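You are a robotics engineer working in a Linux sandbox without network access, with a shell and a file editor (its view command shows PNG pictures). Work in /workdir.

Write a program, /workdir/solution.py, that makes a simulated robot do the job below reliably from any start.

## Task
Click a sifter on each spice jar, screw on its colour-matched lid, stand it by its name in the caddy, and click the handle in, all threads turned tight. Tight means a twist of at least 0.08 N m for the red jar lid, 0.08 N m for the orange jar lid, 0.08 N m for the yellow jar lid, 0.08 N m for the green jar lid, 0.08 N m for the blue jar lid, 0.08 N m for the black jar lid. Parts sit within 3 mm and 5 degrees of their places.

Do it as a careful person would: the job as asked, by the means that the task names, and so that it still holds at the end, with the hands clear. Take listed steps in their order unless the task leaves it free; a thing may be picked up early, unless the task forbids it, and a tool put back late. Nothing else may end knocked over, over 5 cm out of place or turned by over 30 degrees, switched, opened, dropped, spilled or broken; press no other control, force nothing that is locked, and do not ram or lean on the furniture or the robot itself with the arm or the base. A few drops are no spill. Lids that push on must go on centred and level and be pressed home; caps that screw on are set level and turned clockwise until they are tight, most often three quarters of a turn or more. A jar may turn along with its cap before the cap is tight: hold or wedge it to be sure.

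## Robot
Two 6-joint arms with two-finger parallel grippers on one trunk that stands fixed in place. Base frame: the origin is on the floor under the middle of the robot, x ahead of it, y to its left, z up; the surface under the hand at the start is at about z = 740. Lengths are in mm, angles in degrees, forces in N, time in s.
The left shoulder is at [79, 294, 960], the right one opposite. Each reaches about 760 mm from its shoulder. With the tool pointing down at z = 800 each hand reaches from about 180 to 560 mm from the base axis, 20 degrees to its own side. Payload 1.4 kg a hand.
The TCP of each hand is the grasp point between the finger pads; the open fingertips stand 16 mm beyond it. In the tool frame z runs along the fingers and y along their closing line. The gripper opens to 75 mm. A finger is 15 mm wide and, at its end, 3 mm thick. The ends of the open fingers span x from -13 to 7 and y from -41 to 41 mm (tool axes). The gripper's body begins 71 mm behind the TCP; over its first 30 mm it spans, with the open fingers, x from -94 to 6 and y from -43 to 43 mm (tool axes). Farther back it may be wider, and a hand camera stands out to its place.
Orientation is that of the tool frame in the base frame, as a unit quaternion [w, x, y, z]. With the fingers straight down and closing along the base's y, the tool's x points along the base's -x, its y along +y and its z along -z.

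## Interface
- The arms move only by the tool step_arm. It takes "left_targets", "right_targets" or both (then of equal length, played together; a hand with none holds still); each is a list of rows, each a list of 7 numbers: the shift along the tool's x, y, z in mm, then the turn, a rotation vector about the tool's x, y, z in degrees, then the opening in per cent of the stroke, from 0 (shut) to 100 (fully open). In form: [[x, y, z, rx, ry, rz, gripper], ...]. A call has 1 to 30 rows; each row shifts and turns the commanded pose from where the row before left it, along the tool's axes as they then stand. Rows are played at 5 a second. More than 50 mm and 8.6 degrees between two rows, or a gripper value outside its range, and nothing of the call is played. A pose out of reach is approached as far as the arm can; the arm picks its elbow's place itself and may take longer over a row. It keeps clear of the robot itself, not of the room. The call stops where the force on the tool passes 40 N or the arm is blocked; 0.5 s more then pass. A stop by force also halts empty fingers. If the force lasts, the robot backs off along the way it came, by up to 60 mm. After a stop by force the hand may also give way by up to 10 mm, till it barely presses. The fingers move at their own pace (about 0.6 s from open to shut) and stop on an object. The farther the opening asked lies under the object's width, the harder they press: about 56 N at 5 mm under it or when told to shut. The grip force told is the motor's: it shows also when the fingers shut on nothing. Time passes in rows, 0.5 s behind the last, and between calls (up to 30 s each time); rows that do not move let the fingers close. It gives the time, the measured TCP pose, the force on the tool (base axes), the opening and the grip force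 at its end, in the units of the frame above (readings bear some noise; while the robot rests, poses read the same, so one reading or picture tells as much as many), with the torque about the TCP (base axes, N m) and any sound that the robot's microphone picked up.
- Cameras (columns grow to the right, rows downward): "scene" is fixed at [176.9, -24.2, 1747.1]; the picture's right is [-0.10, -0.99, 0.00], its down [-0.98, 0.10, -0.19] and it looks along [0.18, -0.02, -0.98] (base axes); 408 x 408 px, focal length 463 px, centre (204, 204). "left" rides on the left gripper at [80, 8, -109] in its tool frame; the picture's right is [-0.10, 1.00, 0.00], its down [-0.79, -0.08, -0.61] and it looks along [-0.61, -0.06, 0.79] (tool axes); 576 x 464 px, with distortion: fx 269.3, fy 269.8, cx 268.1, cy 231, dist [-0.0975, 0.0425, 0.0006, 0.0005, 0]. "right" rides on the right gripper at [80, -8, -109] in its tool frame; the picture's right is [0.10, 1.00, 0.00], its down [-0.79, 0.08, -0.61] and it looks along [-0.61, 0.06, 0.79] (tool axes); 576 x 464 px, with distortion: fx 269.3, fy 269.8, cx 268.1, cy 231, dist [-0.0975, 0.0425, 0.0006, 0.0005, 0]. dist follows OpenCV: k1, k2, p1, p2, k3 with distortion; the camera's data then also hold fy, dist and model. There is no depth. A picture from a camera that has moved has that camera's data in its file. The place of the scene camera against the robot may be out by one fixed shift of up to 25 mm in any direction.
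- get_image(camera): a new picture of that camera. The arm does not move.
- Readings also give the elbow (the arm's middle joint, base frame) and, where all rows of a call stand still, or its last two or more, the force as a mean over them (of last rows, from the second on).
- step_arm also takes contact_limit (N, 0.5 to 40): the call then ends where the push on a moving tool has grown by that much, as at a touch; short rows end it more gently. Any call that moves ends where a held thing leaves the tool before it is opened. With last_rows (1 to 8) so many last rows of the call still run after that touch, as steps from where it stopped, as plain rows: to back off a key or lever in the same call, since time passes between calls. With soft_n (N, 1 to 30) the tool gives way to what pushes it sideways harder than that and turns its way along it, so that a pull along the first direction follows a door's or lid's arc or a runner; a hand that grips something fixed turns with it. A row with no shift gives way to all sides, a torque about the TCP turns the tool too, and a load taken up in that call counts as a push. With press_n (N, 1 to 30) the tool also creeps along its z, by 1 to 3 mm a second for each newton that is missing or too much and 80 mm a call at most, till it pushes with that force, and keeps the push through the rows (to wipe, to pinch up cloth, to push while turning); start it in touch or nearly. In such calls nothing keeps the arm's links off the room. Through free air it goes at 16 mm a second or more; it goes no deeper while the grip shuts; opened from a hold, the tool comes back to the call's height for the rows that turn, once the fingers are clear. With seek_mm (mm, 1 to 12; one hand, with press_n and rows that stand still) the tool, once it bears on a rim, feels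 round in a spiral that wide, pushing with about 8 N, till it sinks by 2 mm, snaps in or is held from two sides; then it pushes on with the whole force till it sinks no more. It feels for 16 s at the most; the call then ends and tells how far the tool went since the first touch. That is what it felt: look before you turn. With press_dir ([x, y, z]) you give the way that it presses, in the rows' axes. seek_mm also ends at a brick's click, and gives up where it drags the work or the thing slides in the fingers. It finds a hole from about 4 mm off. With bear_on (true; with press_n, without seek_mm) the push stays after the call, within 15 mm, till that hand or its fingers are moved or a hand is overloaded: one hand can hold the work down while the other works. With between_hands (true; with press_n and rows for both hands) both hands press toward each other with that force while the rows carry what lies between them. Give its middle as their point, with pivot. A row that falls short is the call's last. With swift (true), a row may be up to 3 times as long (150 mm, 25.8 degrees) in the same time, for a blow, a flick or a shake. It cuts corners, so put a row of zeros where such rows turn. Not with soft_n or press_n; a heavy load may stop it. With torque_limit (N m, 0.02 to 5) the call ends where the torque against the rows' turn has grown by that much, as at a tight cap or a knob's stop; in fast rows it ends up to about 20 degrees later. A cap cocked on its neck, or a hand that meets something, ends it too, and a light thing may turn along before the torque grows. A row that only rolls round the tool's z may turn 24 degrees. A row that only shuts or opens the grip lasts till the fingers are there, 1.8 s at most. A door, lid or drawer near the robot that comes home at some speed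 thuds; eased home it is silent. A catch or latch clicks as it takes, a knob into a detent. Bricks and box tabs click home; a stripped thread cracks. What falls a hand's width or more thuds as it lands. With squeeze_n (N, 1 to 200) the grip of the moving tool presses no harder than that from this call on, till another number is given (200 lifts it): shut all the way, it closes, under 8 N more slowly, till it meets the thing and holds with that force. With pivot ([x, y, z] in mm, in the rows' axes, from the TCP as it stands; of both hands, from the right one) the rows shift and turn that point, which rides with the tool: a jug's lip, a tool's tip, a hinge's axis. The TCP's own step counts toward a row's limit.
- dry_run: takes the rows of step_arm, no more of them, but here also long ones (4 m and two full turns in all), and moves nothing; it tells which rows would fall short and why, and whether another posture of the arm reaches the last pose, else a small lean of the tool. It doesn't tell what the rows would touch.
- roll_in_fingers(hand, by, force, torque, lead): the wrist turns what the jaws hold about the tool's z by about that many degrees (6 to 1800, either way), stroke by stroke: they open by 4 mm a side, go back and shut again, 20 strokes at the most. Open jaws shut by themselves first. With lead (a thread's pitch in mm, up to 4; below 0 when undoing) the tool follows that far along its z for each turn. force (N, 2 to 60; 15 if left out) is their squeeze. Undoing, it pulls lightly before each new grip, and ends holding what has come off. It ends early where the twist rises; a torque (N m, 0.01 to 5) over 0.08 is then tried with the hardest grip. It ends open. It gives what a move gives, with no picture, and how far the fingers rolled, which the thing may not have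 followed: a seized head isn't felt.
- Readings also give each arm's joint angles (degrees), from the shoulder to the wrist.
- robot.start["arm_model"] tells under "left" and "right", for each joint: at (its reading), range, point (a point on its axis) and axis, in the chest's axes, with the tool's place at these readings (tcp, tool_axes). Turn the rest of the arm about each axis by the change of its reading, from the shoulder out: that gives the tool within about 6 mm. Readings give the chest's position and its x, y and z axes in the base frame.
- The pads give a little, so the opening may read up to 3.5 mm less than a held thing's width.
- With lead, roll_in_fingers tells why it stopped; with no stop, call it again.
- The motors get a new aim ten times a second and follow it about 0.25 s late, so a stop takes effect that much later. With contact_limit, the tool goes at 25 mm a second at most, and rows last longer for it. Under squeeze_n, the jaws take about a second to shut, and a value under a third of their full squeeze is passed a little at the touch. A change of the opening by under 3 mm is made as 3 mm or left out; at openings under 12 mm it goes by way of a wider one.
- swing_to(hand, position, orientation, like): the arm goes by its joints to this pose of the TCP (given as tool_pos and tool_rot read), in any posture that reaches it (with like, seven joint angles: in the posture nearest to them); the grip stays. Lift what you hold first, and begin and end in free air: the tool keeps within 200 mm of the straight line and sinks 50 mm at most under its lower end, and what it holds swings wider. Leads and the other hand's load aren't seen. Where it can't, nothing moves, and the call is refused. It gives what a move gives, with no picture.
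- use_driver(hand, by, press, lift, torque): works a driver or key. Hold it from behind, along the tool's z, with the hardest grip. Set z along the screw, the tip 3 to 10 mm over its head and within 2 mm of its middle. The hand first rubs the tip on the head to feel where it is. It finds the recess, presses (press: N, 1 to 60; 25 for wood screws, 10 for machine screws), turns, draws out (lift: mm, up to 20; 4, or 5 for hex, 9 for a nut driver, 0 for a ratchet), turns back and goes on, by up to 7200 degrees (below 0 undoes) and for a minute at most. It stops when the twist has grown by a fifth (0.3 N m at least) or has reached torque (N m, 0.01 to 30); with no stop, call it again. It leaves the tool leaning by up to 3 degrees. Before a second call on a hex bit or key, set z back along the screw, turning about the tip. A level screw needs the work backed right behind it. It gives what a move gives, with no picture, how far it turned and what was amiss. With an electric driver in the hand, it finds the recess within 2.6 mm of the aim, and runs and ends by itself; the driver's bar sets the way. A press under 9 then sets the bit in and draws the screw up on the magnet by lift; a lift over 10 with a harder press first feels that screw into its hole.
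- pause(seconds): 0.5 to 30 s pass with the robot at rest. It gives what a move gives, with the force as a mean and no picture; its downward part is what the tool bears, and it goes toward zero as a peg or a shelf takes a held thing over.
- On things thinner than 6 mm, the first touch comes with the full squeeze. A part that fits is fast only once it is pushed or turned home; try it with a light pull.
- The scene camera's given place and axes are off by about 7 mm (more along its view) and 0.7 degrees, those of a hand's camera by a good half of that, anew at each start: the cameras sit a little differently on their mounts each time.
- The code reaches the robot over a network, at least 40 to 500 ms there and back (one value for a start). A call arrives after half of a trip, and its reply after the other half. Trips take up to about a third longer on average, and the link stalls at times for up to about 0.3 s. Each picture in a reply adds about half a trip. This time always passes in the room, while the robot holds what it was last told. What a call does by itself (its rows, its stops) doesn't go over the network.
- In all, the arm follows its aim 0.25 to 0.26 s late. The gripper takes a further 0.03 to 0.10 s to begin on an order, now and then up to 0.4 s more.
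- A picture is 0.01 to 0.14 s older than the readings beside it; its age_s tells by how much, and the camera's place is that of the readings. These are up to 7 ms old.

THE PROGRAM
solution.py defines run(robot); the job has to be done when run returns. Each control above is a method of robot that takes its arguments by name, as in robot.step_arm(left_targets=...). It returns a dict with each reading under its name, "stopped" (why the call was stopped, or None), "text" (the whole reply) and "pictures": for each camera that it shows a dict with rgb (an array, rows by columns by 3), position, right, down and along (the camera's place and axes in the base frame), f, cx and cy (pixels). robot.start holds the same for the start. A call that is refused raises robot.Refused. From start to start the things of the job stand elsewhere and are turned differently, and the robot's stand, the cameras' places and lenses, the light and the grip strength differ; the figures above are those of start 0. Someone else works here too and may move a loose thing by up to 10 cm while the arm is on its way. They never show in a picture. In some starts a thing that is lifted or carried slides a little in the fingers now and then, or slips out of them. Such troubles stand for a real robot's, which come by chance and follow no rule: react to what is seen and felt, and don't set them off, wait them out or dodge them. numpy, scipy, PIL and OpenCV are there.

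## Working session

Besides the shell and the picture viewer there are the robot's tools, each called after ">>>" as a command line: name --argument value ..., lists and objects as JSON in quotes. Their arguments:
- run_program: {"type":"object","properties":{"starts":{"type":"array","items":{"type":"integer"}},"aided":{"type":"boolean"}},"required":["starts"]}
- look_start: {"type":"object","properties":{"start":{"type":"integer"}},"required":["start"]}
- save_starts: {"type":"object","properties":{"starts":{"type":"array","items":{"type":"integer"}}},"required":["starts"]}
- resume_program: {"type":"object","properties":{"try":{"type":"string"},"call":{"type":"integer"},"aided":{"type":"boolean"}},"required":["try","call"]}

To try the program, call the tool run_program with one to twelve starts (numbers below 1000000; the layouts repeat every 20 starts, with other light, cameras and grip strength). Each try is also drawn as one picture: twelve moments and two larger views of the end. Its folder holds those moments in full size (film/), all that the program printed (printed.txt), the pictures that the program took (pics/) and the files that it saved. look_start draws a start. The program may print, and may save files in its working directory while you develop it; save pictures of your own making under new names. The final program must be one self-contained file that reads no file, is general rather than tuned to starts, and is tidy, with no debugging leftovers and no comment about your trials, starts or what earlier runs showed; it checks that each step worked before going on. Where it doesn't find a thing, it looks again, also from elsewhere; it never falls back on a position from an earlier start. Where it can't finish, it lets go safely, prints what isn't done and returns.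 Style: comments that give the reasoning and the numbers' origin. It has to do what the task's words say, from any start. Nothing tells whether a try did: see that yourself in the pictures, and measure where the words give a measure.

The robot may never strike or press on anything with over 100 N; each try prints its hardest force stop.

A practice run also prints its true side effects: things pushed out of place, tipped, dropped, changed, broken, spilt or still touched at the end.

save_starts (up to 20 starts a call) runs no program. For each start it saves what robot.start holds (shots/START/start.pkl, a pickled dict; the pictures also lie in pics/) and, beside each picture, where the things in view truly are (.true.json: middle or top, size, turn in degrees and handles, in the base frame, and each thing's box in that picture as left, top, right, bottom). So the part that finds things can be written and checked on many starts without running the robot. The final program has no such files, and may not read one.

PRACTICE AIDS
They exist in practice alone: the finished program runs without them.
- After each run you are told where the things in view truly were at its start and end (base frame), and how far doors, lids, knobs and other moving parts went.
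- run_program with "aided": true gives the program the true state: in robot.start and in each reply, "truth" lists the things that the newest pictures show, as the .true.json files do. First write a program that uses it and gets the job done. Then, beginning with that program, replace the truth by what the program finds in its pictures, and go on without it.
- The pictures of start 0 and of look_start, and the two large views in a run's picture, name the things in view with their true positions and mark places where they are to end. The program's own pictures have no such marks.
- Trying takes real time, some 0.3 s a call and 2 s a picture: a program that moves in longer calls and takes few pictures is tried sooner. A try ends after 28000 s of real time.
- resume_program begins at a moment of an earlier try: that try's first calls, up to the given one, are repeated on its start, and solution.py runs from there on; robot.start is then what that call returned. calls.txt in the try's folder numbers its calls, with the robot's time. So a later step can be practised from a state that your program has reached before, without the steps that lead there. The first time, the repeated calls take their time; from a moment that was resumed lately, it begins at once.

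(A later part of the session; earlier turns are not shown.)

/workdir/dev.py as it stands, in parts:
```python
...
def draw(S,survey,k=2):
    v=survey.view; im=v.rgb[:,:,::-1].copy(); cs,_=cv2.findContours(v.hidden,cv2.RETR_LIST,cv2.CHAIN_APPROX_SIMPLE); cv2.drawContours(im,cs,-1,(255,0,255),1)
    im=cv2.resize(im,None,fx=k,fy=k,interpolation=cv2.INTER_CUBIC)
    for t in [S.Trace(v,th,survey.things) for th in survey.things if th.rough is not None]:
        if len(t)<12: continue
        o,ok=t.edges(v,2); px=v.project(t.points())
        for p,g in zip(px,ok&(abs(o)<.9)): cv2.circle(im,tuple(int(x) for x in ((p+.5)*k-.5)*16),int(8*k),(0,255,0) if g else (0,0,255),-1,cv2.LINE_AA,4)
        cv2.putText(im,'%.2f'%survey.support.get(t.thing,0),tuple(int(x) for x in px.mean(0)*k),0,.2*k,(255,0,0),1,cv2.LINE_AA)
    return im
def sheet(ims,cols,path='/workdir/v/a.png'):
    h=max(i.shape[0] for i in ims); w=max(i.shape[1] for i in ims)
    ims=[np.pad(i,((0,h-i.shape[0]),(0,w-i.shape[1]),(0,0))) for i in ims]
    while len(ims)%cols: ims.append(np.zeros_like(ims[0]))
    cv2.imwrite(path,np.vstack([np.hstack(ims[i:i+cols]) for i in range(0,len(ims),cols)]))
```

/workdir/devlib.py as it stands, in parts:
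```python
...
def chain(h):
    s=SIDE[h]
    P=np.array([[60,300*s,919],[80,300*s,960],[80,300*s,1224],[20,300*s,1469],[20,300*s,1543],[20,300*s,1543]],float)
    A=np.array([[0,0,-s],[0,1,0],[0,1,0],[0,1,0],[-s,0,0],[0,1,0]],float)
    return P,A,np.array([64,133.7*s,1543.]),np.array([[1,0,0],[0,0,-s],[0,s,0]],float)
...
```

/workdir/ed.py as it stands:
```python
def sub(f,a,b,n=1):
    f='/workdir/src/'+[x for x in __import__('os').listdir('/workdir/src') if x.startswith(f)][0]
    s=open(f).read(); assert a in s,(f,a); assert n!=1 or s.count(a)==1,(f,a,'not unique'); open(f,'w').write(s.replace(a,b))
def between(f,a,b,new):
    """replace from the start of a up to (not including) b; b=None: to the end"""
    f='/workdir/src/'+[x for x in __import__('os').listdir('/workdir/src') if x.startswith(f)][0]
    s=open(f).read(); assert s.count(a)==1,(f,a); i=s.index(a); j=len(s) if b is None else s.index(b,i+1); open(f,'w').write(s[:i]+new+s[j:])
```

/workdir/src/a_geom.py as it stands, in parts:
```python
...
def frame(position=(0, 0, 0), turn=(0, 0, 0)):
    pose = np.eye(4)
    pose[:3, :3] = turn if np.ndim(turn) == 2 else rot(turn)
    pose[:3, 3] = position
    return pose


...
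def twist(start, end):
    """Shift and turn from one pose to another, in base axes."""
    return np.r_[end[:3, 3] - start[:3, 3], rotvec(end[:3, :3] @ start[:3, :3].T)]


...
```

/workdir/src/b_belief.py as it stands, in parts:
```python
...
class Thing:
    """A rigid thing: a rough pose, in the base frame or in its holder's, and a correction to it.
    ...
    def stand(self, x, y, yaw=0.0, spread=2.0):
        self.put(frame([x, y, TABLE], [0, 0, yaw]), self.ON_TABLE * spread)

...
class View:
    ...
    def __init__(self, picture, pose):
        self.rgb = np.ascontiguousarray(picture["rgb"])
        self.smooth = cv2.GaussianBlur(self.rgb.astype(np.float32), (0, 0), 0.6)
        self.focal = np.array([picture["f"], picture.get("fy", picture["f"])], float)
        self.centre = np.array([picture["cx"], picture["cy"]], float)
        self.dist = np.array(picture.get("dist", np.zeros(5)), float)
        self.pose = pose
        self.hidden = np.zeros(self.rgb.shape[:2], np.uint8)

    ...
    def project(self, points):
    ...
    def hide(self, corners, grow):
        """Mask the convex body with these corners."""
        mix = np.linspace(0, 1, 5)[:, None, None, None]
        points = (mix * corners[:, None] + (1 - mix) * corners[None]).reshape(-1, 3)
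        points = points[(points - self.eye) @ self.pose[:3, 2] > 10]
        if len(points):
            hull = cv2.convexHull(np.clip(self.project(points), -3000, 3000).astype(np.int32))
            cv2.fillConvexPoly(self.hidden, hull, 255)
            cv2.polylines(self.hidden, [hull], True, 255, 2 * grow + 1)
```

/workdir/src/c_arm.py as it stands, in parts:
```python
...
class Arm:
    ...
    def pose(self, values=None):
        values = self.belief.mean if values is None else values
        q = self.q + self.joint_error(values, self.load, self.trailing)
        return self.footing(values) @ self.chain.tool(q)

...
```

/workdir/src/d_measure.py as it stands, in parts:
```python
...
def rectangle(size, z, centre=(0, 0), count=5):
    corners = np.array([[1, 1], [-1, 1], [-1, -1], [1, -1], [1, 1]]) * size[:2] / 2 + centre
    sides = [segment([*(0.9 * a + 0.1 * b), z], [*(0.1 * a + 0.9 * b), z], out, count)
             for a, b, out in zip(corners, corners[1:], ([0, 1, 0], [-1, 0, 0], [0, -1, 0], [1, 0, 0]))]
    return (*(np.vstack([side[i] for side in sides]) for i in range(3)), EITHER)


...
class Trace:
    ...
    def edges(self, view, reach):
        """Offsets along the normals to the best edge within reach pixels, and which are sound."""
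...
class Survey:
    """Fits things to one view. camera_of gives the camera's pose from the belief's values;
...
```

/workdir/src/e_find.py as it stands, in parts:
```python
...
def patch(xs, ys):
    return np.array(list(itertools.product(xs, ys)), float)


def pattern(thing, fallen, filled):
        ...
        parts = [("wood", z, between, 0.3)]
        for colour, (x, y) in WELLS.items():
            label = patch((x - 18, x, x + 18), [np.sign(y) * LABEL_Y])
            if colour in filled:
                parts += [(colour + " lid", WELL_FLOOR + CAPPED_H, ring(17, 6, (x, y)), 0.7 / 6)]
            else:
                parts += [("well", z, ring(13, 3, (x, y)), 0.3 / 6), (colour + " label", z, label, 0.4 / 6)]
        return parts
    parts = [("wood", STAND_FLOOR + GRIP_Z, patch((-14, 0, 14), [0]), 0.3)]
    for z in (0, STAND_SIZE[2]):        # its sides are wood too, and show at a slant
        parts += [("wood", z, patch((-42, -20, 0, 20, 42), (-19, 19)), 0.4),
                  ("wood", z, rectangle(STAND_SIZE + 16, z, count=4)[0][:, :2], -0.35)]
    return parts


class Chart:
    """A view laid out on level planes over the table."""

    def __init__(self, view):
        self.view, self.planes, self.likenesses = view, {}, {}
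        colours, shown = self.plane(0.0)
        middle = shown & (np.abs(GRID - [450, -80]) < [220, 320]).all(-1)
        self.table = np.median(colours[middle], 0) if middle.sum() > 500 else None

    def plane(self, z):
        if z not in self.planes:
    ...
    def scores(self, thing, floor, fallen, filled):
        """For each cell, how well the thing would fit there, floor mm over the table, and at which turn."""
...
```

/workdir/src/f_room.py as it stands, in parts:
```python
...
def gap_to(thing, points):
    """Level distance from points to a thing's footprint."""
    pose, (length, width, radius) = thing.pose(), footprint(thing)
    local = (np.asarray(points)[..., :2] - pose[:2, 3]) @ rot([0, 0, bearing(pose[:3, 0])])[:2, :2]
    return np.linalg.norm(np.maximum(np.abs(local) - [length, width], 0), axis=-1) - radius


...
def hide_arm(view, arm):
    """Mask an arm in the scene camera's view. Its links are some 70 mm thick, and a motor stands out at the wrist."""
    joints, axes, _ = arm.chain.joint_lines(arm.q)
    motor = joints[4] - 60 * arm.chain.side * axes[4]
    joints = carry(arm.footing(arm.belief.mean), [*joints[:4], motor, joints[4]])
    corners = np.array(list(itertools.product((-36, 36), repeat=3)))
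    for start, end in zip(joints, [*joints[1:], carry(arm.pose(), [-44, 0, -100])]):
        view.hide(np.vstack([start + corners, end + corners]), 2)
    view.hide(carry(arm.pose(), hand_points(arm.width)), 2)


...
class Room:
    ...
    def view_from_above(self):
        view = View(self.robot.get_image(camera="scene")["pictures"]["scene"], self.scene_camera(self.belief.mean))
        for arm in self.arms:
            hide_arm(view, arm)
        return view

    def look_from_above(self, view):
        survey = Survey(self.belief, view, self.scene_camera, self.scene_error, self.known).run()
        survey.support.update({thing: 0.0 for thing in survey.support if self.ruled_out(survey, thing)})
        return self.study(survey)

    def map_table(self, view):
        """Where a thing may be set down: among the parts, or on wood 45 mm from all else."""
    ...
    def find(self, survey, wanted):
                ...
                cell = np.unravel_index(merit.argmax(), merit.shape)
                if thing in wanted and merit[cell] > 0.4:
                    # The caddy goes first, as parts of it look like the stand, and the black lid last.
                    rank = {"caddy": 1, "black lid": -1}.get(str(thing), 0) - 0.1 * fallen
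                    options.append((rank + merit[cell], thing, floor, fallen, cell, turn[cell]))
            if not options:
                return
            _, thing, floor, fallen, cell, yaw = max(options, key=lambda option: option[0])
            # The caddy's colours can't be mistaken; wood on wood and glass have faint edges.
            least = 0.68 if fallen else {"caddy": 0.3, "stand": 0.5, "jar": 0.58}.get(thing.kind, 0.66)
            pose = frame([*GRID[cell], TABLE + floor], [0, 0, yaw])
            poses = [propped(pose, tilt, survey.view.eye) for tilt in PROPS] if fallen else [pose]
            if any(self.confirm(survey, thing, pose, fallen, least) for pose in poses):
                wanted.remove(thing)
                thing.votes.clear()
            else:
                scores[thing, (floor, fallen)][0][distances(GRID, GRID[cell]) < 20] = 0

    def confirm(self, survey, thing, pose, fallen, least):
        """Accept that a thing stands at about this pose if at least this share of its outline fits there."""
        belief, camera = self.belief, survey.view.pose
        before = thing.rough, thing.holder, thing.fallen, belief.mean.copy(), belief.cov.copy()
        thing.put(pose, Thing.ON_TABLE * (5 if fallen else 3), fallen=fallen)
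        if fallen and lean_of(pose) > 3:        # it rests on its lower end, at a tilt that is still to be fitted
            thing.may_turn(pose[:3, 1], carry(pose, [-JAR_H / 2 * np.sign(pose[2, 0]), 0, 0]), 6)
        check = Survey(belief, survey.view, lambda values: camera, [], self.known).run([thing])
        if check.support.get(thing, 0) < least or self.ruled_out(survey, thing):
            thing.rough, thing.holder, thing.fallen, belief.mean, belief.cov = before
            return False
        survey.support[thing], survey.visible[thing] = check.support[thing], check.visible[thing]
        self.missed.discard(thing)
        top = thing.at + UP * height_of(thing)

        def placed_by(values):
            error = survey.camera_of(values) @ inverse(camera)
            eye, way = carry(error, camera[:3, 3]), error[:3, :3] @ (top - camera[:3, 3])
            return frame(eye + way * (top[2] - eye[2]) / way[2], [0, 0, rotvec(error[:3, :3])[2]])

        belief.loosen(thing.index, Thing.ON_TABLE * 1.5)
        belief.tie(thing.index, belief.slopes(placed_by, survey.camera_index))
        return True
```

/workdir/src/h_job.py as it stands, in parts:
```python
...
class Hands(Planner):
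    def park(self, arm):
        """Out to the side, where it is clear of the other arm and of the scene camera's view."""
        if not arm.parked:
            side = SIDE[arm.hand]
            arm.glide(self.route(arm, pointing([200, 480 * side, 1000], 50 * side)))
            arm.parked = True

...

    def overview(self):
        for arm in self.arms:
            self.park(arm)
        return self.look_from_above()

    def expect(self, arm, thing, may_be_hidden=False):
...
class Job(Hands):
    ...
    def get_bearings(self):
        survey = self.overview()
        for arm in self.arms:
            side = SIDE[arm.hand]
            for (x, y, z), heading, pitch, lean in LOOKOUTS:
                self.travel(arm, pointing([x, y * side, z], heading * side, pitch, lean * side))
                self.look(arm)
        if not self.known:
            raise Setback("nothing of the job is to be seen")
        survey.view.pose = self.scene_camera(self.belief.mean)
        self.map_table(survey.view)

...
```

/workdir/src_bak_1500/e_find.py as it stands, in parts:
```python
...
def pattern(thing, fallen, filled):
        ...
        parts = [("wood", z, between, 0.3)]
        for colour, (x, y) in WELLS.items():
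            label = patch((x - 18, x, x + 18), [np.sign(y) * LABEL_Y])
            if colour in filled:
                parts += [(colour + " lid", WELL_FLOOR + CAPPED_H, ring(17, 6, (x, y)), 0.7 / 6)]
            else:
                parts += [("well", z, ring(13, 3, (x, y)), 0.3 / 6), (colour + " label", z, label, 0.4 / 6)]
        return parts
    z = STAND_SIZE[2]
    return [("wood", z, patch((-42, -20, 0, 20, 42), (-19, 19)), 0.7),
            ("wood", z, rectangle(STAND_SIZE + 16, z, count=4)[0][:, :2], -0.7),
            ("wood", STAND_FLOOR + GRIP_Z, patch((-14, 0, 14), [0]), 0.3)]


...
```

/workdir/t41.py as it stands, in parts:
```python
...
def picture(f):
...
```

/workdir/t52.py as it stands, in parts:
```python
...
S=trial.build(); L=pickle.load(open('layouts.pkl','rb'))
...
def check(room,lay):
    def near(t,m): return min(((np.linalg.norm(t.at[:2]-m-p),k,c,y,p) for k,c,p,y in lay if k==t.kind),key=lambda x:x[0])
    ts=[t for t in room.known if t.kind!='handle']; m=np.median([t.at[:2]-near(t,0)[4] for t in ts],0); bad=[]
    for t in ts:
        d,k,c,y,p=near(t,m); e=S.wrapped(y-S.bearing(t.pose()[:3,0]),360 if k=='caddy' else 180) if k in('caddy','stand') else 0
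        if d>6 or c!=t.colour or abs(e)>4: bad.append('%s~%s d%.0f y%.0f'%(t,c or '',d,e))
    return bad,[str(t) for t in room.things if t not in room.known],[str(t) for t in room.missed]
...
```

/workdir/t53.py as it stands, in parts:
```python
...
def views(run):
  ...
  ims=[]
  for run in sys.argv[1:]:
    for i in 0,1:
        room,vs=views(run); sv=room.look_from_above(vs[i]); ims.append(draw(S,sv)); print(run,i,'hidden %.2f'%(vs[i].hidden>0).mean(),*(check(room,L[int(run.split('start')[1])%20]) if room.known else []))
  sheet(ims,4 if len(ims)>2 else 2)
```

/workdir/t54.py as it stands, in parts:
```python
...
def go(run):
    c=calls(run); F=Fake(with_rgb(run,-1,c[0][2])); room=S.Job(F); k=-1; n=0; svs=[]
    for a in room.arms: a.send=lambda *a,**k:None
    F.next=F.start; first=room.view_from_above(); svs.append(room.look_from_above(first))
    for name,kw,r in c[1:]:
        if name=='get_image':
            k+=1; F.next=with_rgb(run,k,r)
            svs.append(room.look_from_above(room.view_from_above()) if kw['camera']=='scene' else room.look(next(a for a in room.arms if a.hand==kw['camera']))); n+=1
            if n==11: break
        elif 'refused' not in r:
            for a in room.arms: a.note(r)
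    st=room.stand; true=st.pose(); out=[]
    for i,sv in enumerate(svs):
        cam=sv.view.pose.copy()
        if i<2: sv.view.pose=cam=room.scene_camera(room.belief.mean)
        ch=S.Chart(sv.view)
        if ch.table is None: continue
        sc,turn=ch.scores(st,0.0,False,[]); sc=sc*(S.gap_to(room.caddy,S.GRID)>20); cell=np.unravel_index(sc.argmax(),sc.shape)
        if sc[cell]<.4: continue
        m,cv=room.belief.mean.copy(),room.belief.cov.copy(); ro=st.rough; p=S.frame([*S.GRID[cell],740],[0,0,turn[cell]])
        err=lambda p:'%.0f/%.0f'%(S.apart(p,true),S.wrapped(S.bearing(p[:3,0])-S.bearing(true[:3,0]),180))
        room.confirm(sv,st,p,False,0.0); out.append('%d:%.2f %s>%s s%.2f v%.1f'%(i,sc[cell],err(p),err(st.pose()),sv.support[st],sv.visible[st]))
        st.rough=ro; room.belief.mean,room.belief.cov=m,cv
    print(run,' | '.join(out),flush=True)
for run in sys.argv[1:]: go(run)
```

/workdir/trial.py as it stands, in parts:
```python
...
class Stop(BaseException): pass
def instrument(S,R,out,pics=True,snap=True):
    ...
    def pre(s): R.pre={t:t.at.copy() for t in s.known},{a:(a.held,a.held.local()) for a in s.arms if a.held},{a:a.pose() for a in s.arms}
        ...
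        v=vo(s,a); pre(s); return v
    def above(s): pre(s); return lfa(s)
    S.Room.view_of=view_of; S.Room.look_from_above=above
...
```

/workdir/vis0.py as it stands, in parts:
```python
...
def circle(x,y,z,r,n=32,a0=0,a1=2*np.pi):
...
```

```bash
cd /workdir && python - <<'E'
from ed import *
between('e_','    parts = [("wood", STAND_FLOOR + GRIP_Z, patch',"\n\nclass Chart","""    z = STAND_SIZE[2]
    return [("wood", z, patch((-42, -20, 0, 20, 42), (-19, 19)), 0.7),
            ("wood", z, rectangle(STAND_SIZE + 16, z, count=4)[0][:, :2], -0.7),
            ("wood", STAND_FLOOR + GRIP_Z, patch((-14, 0, 14), [0]), 0.3)]
""")
sub('f_',"Thing.ON_TABLE * (5 if fallen else 3), fallen=fallen)","Thing.ON_TABLE * (7 if thing is self.stand else 5 if fallen else 3), fallen=fallen)")
s=open('t54.py').read()
a=s.index("        room.confirm(sv"); b=s.index("    print(run")
s=s[:a]+"""        res=[]
        for dy in (0,45,90,135):
            room.confirm(sv,st,p@S.frame(turn=[0,0,dy]),False,0.0); res.append('%s s%.2f'%(err(st.pose()),sv.support[st])); ok=sv.support[st]>=.75
            st.rough=ro; room.belief.mean,room.belief.cov=m.copy(),cv.copy()
            if ok: break
        out.append('%d:%.2f %s>%s'%(i,sc[cell],err(p),res[-1]+'*'*(len(res)-1) if ok else 'no(%s)'%max(res,key=lambda r:r[-4:])))
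"""+s[b:]
open('t54.py','w').write(s)
E
export OMP_NUM_THREADS=1; R=$(ls runs | grep -E "^(020|021)_" | head -20); python t54.py $(echo "$R" | head -10) > /tmp/a.txt 2>&1 & python t54.py $(echo "$R" | tail -10) 032_start200 > /tmp/b.txt 2>&1; wait; cat /tmp/a.txt /tmp/b.txt
```

```text
Traceback (most recent call last):
  File "/workdir/t54.py", line 31, in <module>
    for run in sys.argv[1:]: go(run)
                             ~~^^^^^
  File "/workdir/t54.py", line 26, in go
    room.confirm(sv,st,p@S.frame(turn=[0,0,dy]),False,0.0); res.append('%s s%.2f'%(err(st.pose()),sv.support[st])); ok=sv.support[st]>=.75
    ~~~~~~~~~~~~^^^^^^^^^^^^^^^^^^^^^^^^^^^^^^^^^^^^^^^^^^
  File "/tmp/sol_13582.py", line 1553, in confirm
    survey.support[thing], survey.visible[thing] = check.support[thing], check.visible[thing]
                                                   ~~~~~~~~~~~~~^^^^^^^
KeyError: <sol.Thing object at 0x7fa6b959da70>
020_start70 0:0.52 7/-2>1/-0 s0.90 | 1:0.60 3/6>1/-0 s0.93 | 3:0.52 4/-2>3/0 s0.97 | 6:0.55 13/-14>3/-0 s0.85 | 8:0.47 4/6>2/-0 s1.00 | 11:0.47 1/2>0/-0 s0.94
020_start71 0:0.54 5/-0>1/0 s0.93 | 1:0.51 5/-0>1/1 s0.96 | 3:0.46 21/-0>7/0 s0.88 | 4:0.42 210/-52>no(219/-46 s0.72) | 6:0.41 17/-4>6/0 s0.97 | 8:0.46 3/8>0/0 s1.00
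021_start72 0:0.45 4/-2>0/0 s0.93 | 1:0.55 6/2>0/0 s0.93 | 3:0.49 17/-6>no(18/-0 s0.68) | 8:0.44 17/-10>1/-0 s0.97 | 10:0.41 311/6>no(311/51 s0.19) | 11:0.42 3/6>0/-0 s0.91
021_start73 0:0.48 13/2>0/0 s0.83 | 1:0.58 2/-2>0/-0 s0.86 | 8:0.42 6/2>1/-0 s0.89
021_start74 0:0.56 2/8>1/1 s0.83 | 1:0.60 3/4>0/0 s0.90 | 8:0.41 19/-68>no(19/-23 s0.36)
021_start75 0:0.56 7/2>0/0 s0.97 | 1:0.54 3/-2>0/-0 s0.93 | 8:0.47 1/2>1/0 s0.95
021_start76 0:0.62 2/-4>2/0 s0.91 | 1:0.60 2/-4>2/0 s0.86 | 3:0.43 29/-4>12/0 s1.00 | 6:0.45 23/-8>9/-1 s1.00 | 8:0.44 13/-4>1/0 s1.00
021_start77 0:0.51 3/7>0/-0 s0.97 | 1:0.53 6/3>0/-0 s0.97
021_start78 0:0.56 5/-1>0/0 s0.89 | 1:0.55 2/3>0/0 s0.89 | 6:0.42 310/7>no(295/7 s0.64) | 8:0.41 7/-17>no(2/-11 s0.47)
021_start79 0:0.59 1/5>0/-0 s0.93 | 1:0.57 2/-7>0/-0 s0.89 | 3:0.58 21/1>6/0 s0.81 | 7:0.41 321/-7>no(321/38 s0.16) | 8:0.56 17/-3>3/-0 s0.92 | 11:0.42 2/5>0/-0 s0.83
Traceback (most recent call last):
  File "/workdir/t54.py", line 31, in <module>
    for run in sys.argv[1:]: go(run)
                             ~~^^^^^
  File "/workdir/t54.py", line 26, in go
    room.confirm(sv,st,p@S.frame(turn=[0,0,dy]),False,0.0); res.append('%s s%.2f'%(err(st.pose()),sv.support[st])); ok=sv.support[st]>=.75
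    ~~~~~~~~~~~~^^^^^^^^^^^^^^^^^^^^^^^^^^^^^^^^^^^^^^^^^^
  File "/tmp/sol_13589.py", line 1553, in confirm
    survey.support[thing], survey.visible[thing] = check.support[thing], check.visible[thing]
                                                   ~~~~~~~~~~~~~^^^^^^^
KeyError: <sol.Thing object at 0x7f0af47d0e10>
```

```bash
cd /workdir && sed -i "s/False,0.0); res/False,0.01) or sv.support.update({st:0}); res/" t54.py && export OMP_NUM_THREADS=1; R=$(ls runs | grep -E "^(020|021)_" | head -20); python t54.py $(echo "$R" | head -6) > /tmp/a.txt 2>&1 & python t54.py $(echo "$R" | head -10 | tail -4) 032_start200 > /tmp/b.txt 2>&1; wait; cat /tmp/a.txt /tmp/b.txt
```

```text
020_start60 0:0.47 1/-20>no(4/-16 s0.62) | 1:0.47 5/0>0/-0 s0.93 | 2:0.41 184/8>no(184/-37 s0.19) | 3:0.40 187/-24>no(0/0 s0.00)
020_start61 0:0.55 5/1>0/-0 s0.93 | 1:0.57 5/1>0/-0 s0.90 | 8:0.40 15/-15>1/-2 s0.76
020_start62 0:0.67 5/-2>0/0 s1.00 | 1:0.62 4/-2>0/-0 s0.93 | 8:0.46 7/-10>no(4/-7 s0.64) | 10:0.46 351/34>no(351/79 s0.09)
020_start63 0:0.44 7/-11>no(5/22 s0.52) | 1:0.56 7/1>0/0 s1.00 | 3:0.46 22/9>6/-0 s0.91 | 6:0.46 261/1>no(238/5 s0.62) | 8:0.43 16/-11>0/-0 s1.00 | 10:0.41 290/13>no(290/58 s0.10)
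020_start64 0:0.55 2/0>0/0 s1.00 | 1:0.58 1/-8>1/0 s1.00 | 3:0.44 16/-8>1/0 s0.97 | 5:0.42 218/0>no(218/0 s0.05) | 6:0.44 22/-4>no(22/86 s0.38) | 7:0.41 352/-16>no(352/-61 s0.30) | 8:0.49 1/4>1/-0 s0.97 | 11:0.50 1/8>0/0 s0.91
020_start65 0:0.55 2/4>0/-0 s0.81 | 1:0.61 2/8>0/0 s0.81 | 4:0.42 32/88>26/-90 s0.75 | 8:0.45 7/-4>2/0 s1.00
020_start66 0:0.56 1/-8>no(1/0 s0.67) | 1:0.60 3/4>0/0 s0.90 | 3:0.43 7/-8>6/-0 s0.94 | 5:0.42 251/-4>no(251/-49 s0.14) | 6:0.61 24/-0>7/-0 s1.00 | 7:0.41 305/76>no(305/31 s0.21) | 8:0.52 15/-8>0/-0 s0.95
020_start67 0:0.54 5/8>0/1 s0.93 | 1:0.60 5/8>0/1 s0.93 | 3:0.45 19/4>7/1 s1.00 | 6:0.44 20/-36>no(20/-36 s0.26) | 8:0.44 14/-4>0/0 s0.94 | 11:0.44 8/-4>0/0 s0.97
020_start68 0:0.47 6/-1>0/-0 s0.93 | 1:0.52 2/3>0/-0 s0.93 | 3:0.67 20/7>8/-0 s0.86 | 5:0.44 190/51>no(190/6 s0.08) | 8:0.61 14/-9>0/0 s1.00 | 10:0.41 272/-89>no(272/-44 s0.15) | 11:0.43 4/-5>0/0 s0.97
020_start69 0:0.63 4/-0>0/-0 s0.93 | 1:0.62 4/-0>0/-0 s0.93 | 3:0.40 319/-4>no(319/-49 s0.23) | 8:0.42 6/-0>1/-0 s0.95
032_start200 0:0.53 4/4>2/0 s1.00 | 2:0.41 184/76>no(184/31 s0.15) | 3:0.43 185/-24>no(185/21 s0.05) | 5:0.42 175/4>no(175/4 s0.13) | 6:0.44 21/-12>no(21/78 s0.32)
```

```bash
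cd /workdir && grep -n "\.rgb" src/*.py; python - <<'E'
from ed import *
sub('b_',"""            cv2.polylines(self.hidden, [hull], True, 255, 2 * grow + 1)
""","""            cv2.polylines(self.hidden, [hull], True, 255, 2 * grow + 1)

    def patch(self, other):
        \"\"\"Fill in what is masked here from another picture of the same fixed camera.\"\"\"
        fill = self.hidden > other.hidden
        self.smooth[fill], self.hidden[fill] = other.smooth[fill], 0
""")
sub('b_',"""        self.rgb = np.ascontiguousarray(picture["rgb"])
        self.smooth = cv2.GaussianBlur(self.rgb.astype(np.float32), (0, 0), 0.6)
""","""        self.smooth = cv2.GaussianBlur(np.ascontiguousarray(picture["rgb"], np.float32), (0, 0), 0.6)
""")
sub('b_',"np.zeros(self.rgb.shape[:2], np.uint8)","np.zeros(self.smooth.shape[:2], np.uint8)")
sub('h_',"""    def overview(self):
        for arm in self.arms:
            self.park(arm)
        return self.look_from_above()
""","""    def overview(self, earlier=None):
        for arm in self.arms:
            self.park(arm)
        view = self.view_from_above()
        if earlier:
            view.patch(earlier)
        return self.look_from_above(view)
""")
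sub('h_',"""        survey = self.overview()
""","""        # Where the scene camera stands low at the side, a parked arm hides what shows before it moves.
        survey = self.overview(self.view_from_above())
""")
sub('f_',"""            # The caddy's colours can't be mistaken; wood on wood and glass have faint edges.
            least = 0.68 if fallen else {"caddy": 0.3, "stand": 0.5, "jar": 0.58}.get(thing.kind, 0.66)
""","")
sub('f_',"if any(self.confirm(survey, thing, pose, fallen, least) for pose in poses):","if any(self.confirm(survey, thing, pose, fallen) for pose in poses):")
sub('f_',"""    def confirm(self, survey, thing, pose, fallen, least):
        \"\"\"Accept that a thing stands at about this pose if at least this share of its outline fits there.\"\"\"
        belief, camera = self.belief, survey.view.pose
""","""    def confirm(self, survey, thing, pose, fallen, least=0.0):
        \"\"\"Accept that a thing stands at about this pose if enough of its outline fits there. The caddy's colours
        can't be mistaken and glass has faint edges, but other straight edges easily pass for most of the stand's.\"\"\"
        least = max(least, 0.68 if fallen else {"caddy": 0.3, "stand": 0.78, "jar": 0.58}.get(thing.kind, 0.66))
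        belief, camera = self.belief, survey.view.pose
""")
s=open('dev.py').read().replace("im=v.rgb[:,:,::-1].copy()","im=(v.rgb if hasattr(v,'rgb') else v.smooth.clip(0,255).astype(np.uint8))[:,:,::-1].copy()"); open('dev.py','w').write(s)
s=open('trial.py').read().replace("def above(s): pre(s); return lfa(s)","def above(s,*a): pre(s); return lfa(s,*a)"); open('trial.py','w').write(s)
s=open('t53.py').read().replace("for i in 0,1:\n        room,vs=views(run);","for i in 1,:\n        room,vs=views(run); vs[1].patch(vs[0]);").replace("ims.append(draw(S,sv)); print","room.map_table(sv.view) if room.known else 0; im=draw(S,sv); [cv2.circle(im,tuple(int(x) for x in p*2),1,(255,255,0),-1) for p in sv.view.project(np.c_[S.GRID[::6,::6][room.bare[::6,::6]],np.full(room.bare[::6,::6].sum(),740)])]; ims.append(im); print").replace("sheet(ims,4 if len(ims)>2 else 2)","sheet(ims[:6],3)"); open('t53.py','w').write(s)
s=open('t52.py').read().replace("if d>6 or","if d>(6 if room.arms[0].finger_sightings else 16) or"); open('t52.py','w').write(s)
E
export OMP_NUM_THREADS=1; python t53.py 032_start200 021_start78 $(ls runs | grep -E "^(020|021|027|032)_")
```

```text
src/b_belief.py:124:        self.rgb = np.ascontiguousarray(picture["rgb"])
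src/b_belief.py:125:        self.smooth = cv2.GaussianBlur(self.rgb.astype(np.float32), (0, 0), 0.6)
src/b_belief.py:130:        self.hidden = np.zeros(self.rgb.shape[:2], np.uint8)
032_start200 1 hidden 0.06 [] ['caddy', 'stand', 'handle', 'green jar', 'blue jar', 'red jar', 'orange jar', 'red lid'] []
021_start78 1 hidden 0.10 ['stand~ d5 y4', 'green jar~yellow d5 y0', 'black jar~red d6 y0'] ['red jar', 'orange jar', 'yellow jar', 'green lid', 'red lid', 'sifter', 'sifter', 'sifter'] []
020_start60 1 hidden 0.02 [] [] []
020_start61 1 hidden 0.08 [] [] []
020_start62 1 hidden 0.03 ['black lid~red d70 y0'] [] []
020_start63 1 hidden 0.01 ['stand~ d1 y4'] [] []
020_start64 1 hidden 0.02 [] [] []
020_start65 1 hidden 0.02 [] ['stand', 'handle'] []
020_start66 1 hidden 0.02 [] [] []
020_start67 1 hidden 0.02 [] [] []
020_start68 1 hidden 0.02 [] [] []
020_start69 1 hidden 0.04 [] [] []
020_start70 1 hidden 0.02 [] [] []
020_start71 1 hidden 0.07 ['sifter~ d66 y0'] [] []
021_start72 1 hidden 0.01 ['stand~ d138 y4', 'black lid~yellow d97 y0'] [] []
021_start73 1 hidden 0.01 [] ['stand', 'handle'] []
021_start74 1 hidden 0.02 [] [] []
021_start75 1 hidden 0.08 [] [] []
021_start76 1 hidden 0.04 [] [] []
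021_start77 1 hidden 0.08 [] [] []
021_start78 1 hidden 0.10 ['stand~ d5 y4', 'green jar~yellow d5 y0', 'black jar~red d6 y0'] ['red jar', 'orange jar', 'yellow jar', 'green lid', 'red lid', 'sifter', 'sifter', 'sifter'] []
021_start79 1 hidden 0.04 [] [] []
021_start80 1 hidden 0.01 [] [] []
021_start81 1 hidden 0.01 [] [] []
021_start82 1 hidden 0.08 ['black lid~red d72 y0'] [] []
021_start83 1 hidden 0.03 ['stand~ d3 y4'] [] []
027_start84 1 hidden 0.10 [] [] []
027_start85 1 hidden 0.00 [] [] []
027_start86 1 hidden 0.06 [] [] []
027_start87 1 hidden 0.03 [] [] []
027_start88 1 hidden 0.04 [] ['stand', 'handle'] []
027_start89 1 hidden 0.03 [] [] []
027_start90 1 hidden 0.03 [] [] []
027_start91 1 hidden 0.04 ['sifter~ d67 y0'] [] []
027_start92 1 hidden 0.01 ['stand~ d135 y4', 'black lid~yellow d101 y0'] [] []
027_start93 1 hidden 0.01 [] [] []
027_start94 1 hidden 0.01 [] [] []
027_start95 1 hidden 0.02 [] [] []
032_start200 1 hidden 0.06 [] ['caddy', 'stand', 'handle', 'green jar', 'blue jar', 'red jar', 'orange jar', 'red lid'] []
032_start201 1 hidden 0.06 [] [] []
032_start202 1 hidden 0.04 ['black lid~red d73 y0'] [] []
032_start204 1 hidden 0.03 [] [] []
032_start205 1 hidden 0.00 [] [] []
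032_start207 1 hidden 0.04 [] [] []
032_start208 1 hidden 0.01 [] [] []
032_start210 1 hidden 0.09 [] ['stand', 'handle'] []
032_start213 1 hidden 0.01 [] [] []
032_start214 1 hidden 0.01 [] [] []
032_start216 1 hidden 0.06 [] [] []
032_start219 1 hidden 0.00 [] ['stand', 'handle'] []
```

View /workdir/v/a.png

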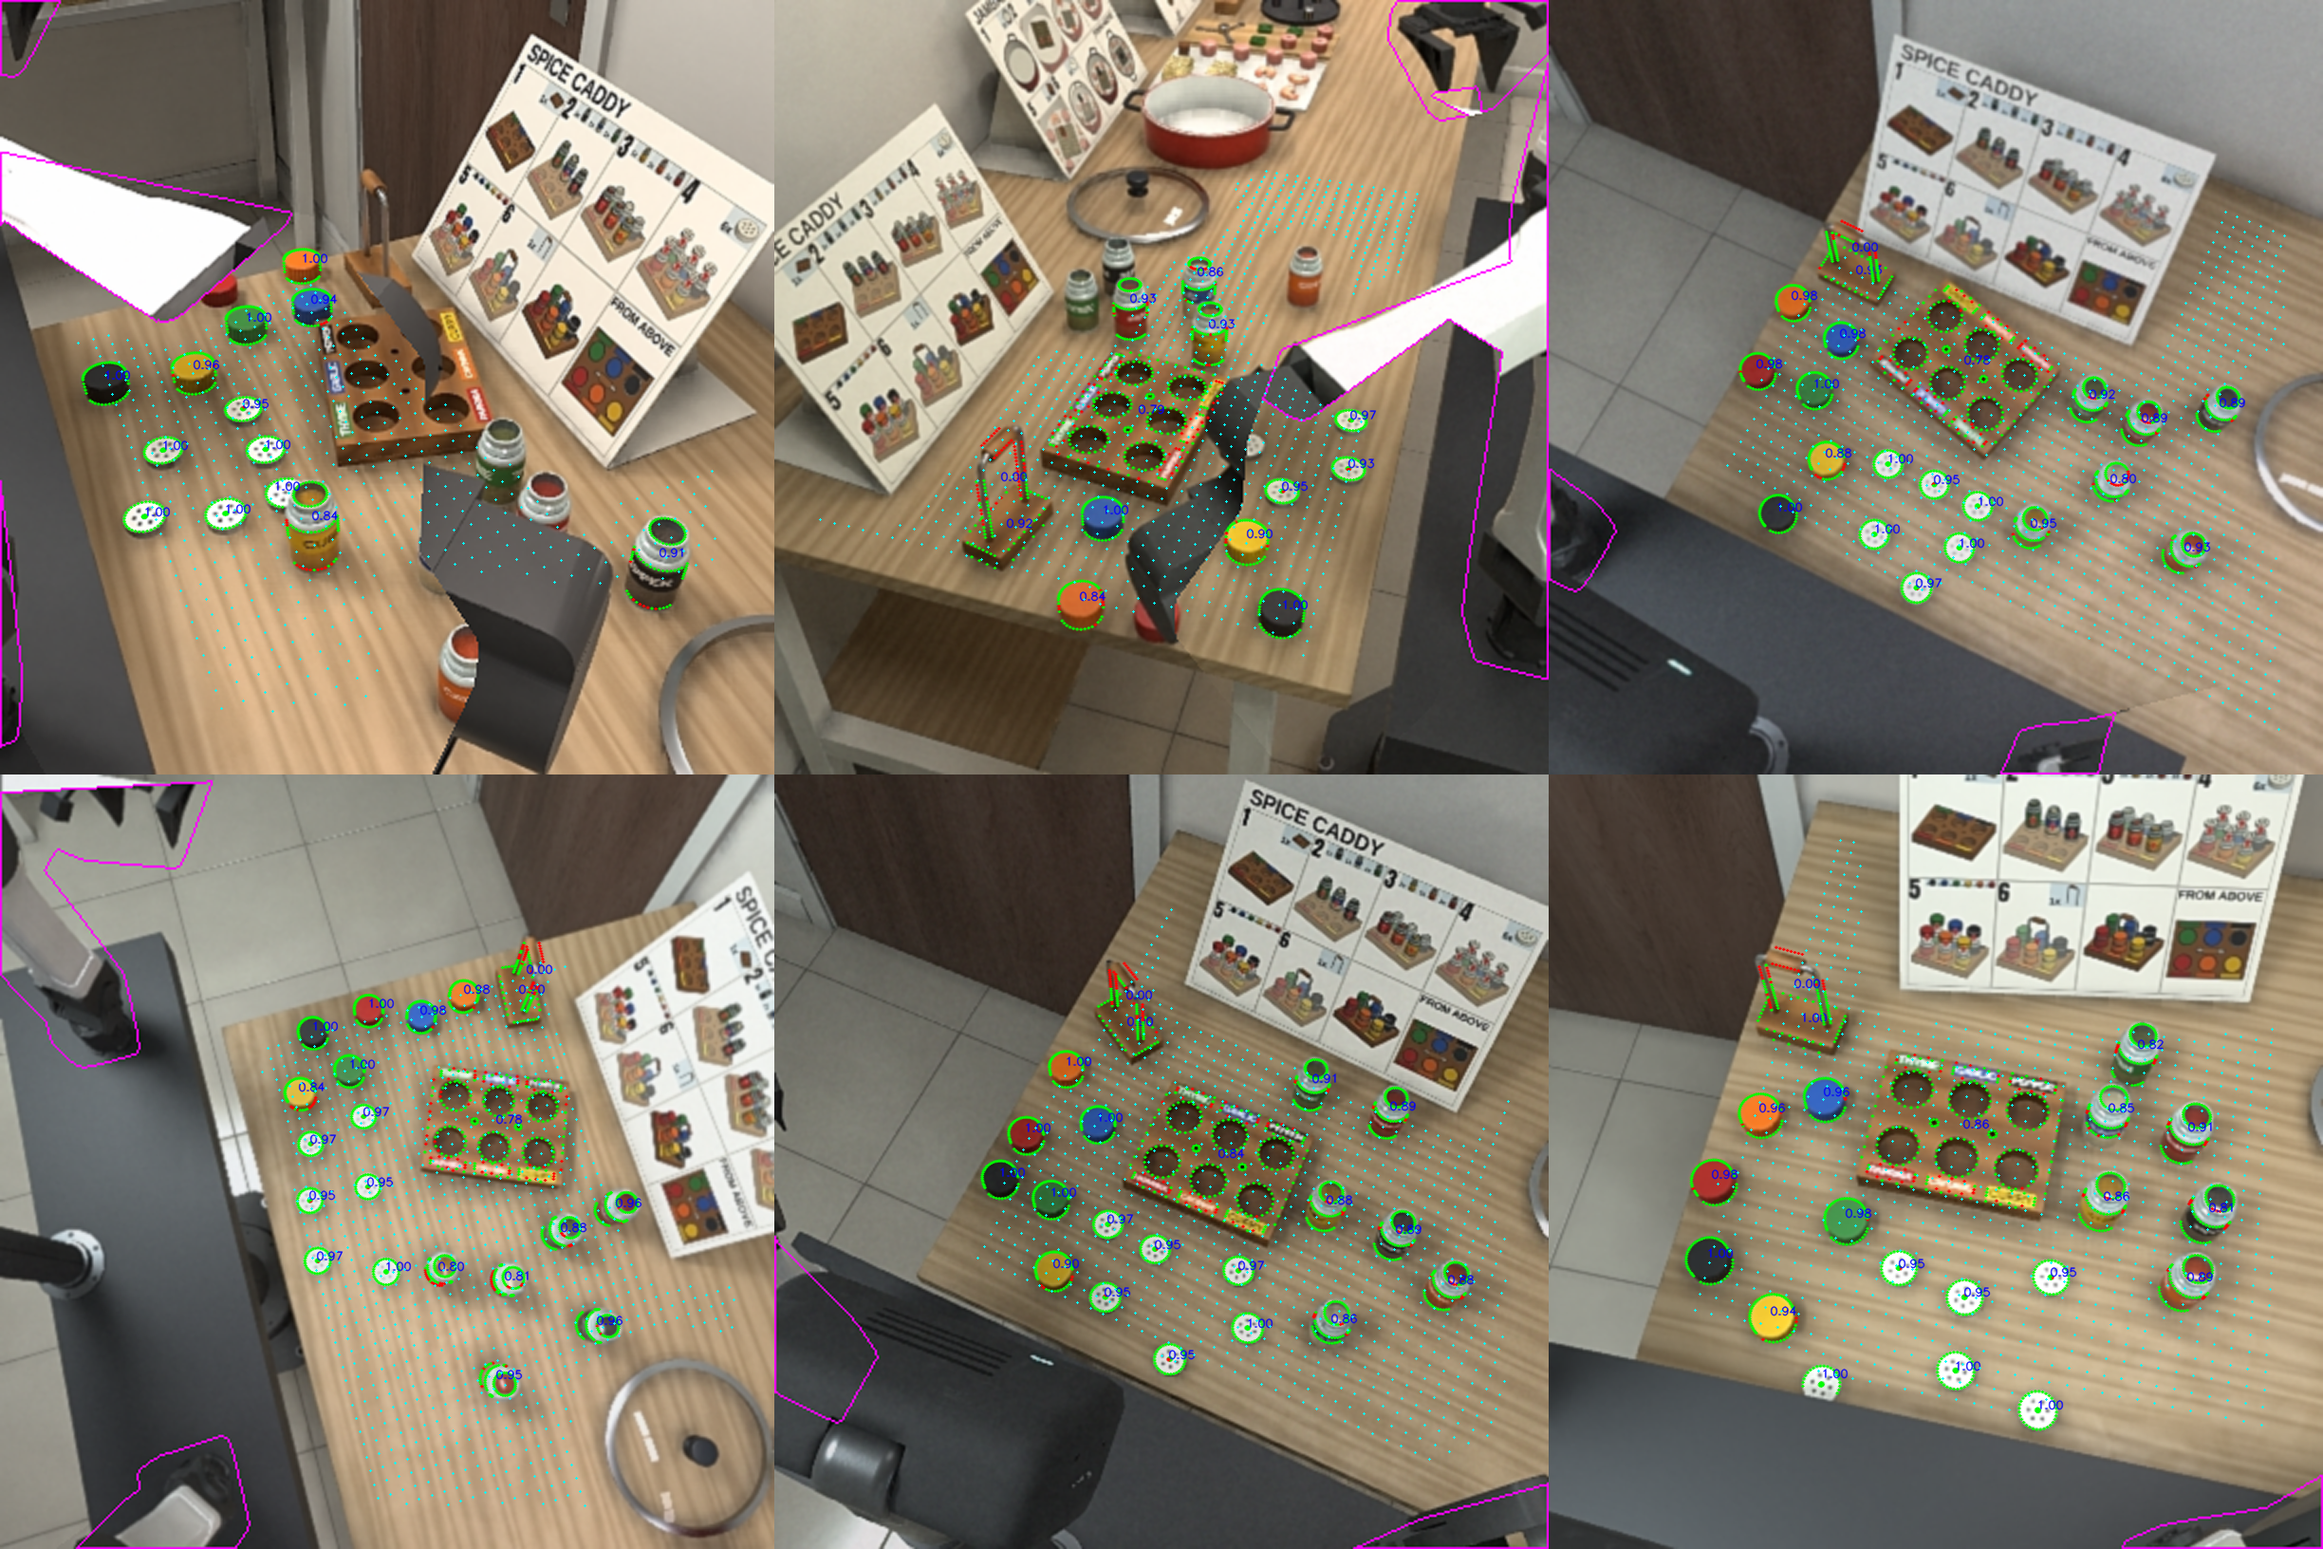

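```bash
cd /workdir && python - <<'E'
from ed import *
sub('f_',"joints[4] - 60 * arm.chain.side * axes[4]","joints[4] + 60 * arm.chain.side * axes[4]")
sub('b_',"""        \"\"\"Fill in what is masked here from another picture of the same fixed camera.\"\"\"
        fill = self.hidden > other.hidden
        self.smooth[fill], self.hidden[fill] = other.smooth[fill], 0
""","""        \"\"\"Fill in what is masked here from another picture of the same fixed camera, at the same exposure.\"\"\"
        fill, both = self.hidden > other.hidden, (self.hidden | other.hidden) == 0
        gain = np.median((self.smooth[both] + 1) / (other.smooth[both] + 1), 0)
        self.smooth[fill], self.hidden[fill] = gain * other.smooth[fill], 0
""")
E
cat > t55.py <<'E'
from t53 import *
ims=[]
for run in sys.argv[1:]:
    room,vs=views(run); vs[1].patch(vs[0]); v=vs[1]; room.stand.kind='stand'; sv=room.look_from_above(v); st=room.stand
    ch=S.Chart(v); sc,turn=ch.scores(st,0.0,False,[]); sc=sc*(S.gap_to(room.caddy,S.GRID)>20); cell=np.unravel_index(sc.argmax(),sc.shape); p=S.frame([*S.GRID[cell],740],[0,0,turn[cell]]); cam=v.pose; out=[]
    for spread in 3,5,7:
        st.put(p,S.Thing.ON_TABLE*spread); m,c=room.belief.mean.copy(),room.belief.cov.copy()
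        ck=S.Survey(room.belief,v,lambda x:cam,[],room.known).run([st]); out.append('%d: %.2f %s'%(spread,ck.support[st],np.round(S.twist(p,st.pose())[[0,1,5]])))
        if spread==7: 
            px=v.project(st.at[None])[0]; im=draw(S,ck,8); x,y=(px*8).astype(int); ims.append(np.pad(im,((300,300),(300,300),(0,0)))[y:y+600,x:x+600])
        room.belief.mean,room.belief.cov=m,c
    print(run,'%.2f'%sc[cell],out)
sheet(ims[:6],3)
E
export OMP_NUM_THREADS=1; python t55.py 020_start65 021_start73 027_start88 032_start210 032_start219 032_start200
```

```text
020_start65 0.62 ['3: 0.78 [-3. -0. -1.]', '5: 0.81 [-3. -0. -1.]', '7: 0.77 [-3.  0. -1.]']
021_start73 0.55 ['3: 0.81 [-2. -2. -5.]', '5: 0.81 [-2. -2. -6.]', '7: 0.77 [-2. -2. -6.]']
027_start88 0.51 ['3: 0.85 [-2.  5.  4.]', '5: 0.81 [7. 2. 1.]', '7: 0.77 [8. 2. 3.]']
032_start210 0.60 ['3: 0.84 [ 0. -2. -5.]', '5: 0.83 [-2. -3. -2.]', '7: 0.73 [-3. -3. -2.]']
032_start219 0.60 ['3: 0.72 [-2.  1.  3.]', '5: 0.69 [-2.  0.  3.]', '7: 0.72 [-2. -1.  3.]']
032_start200 0.50 ['3: 0.50 [-3. -2. -3.]', '5: 0.52 [-3. -6. -2.]', '7: 0.52 [-3. -7. -2.]']
```

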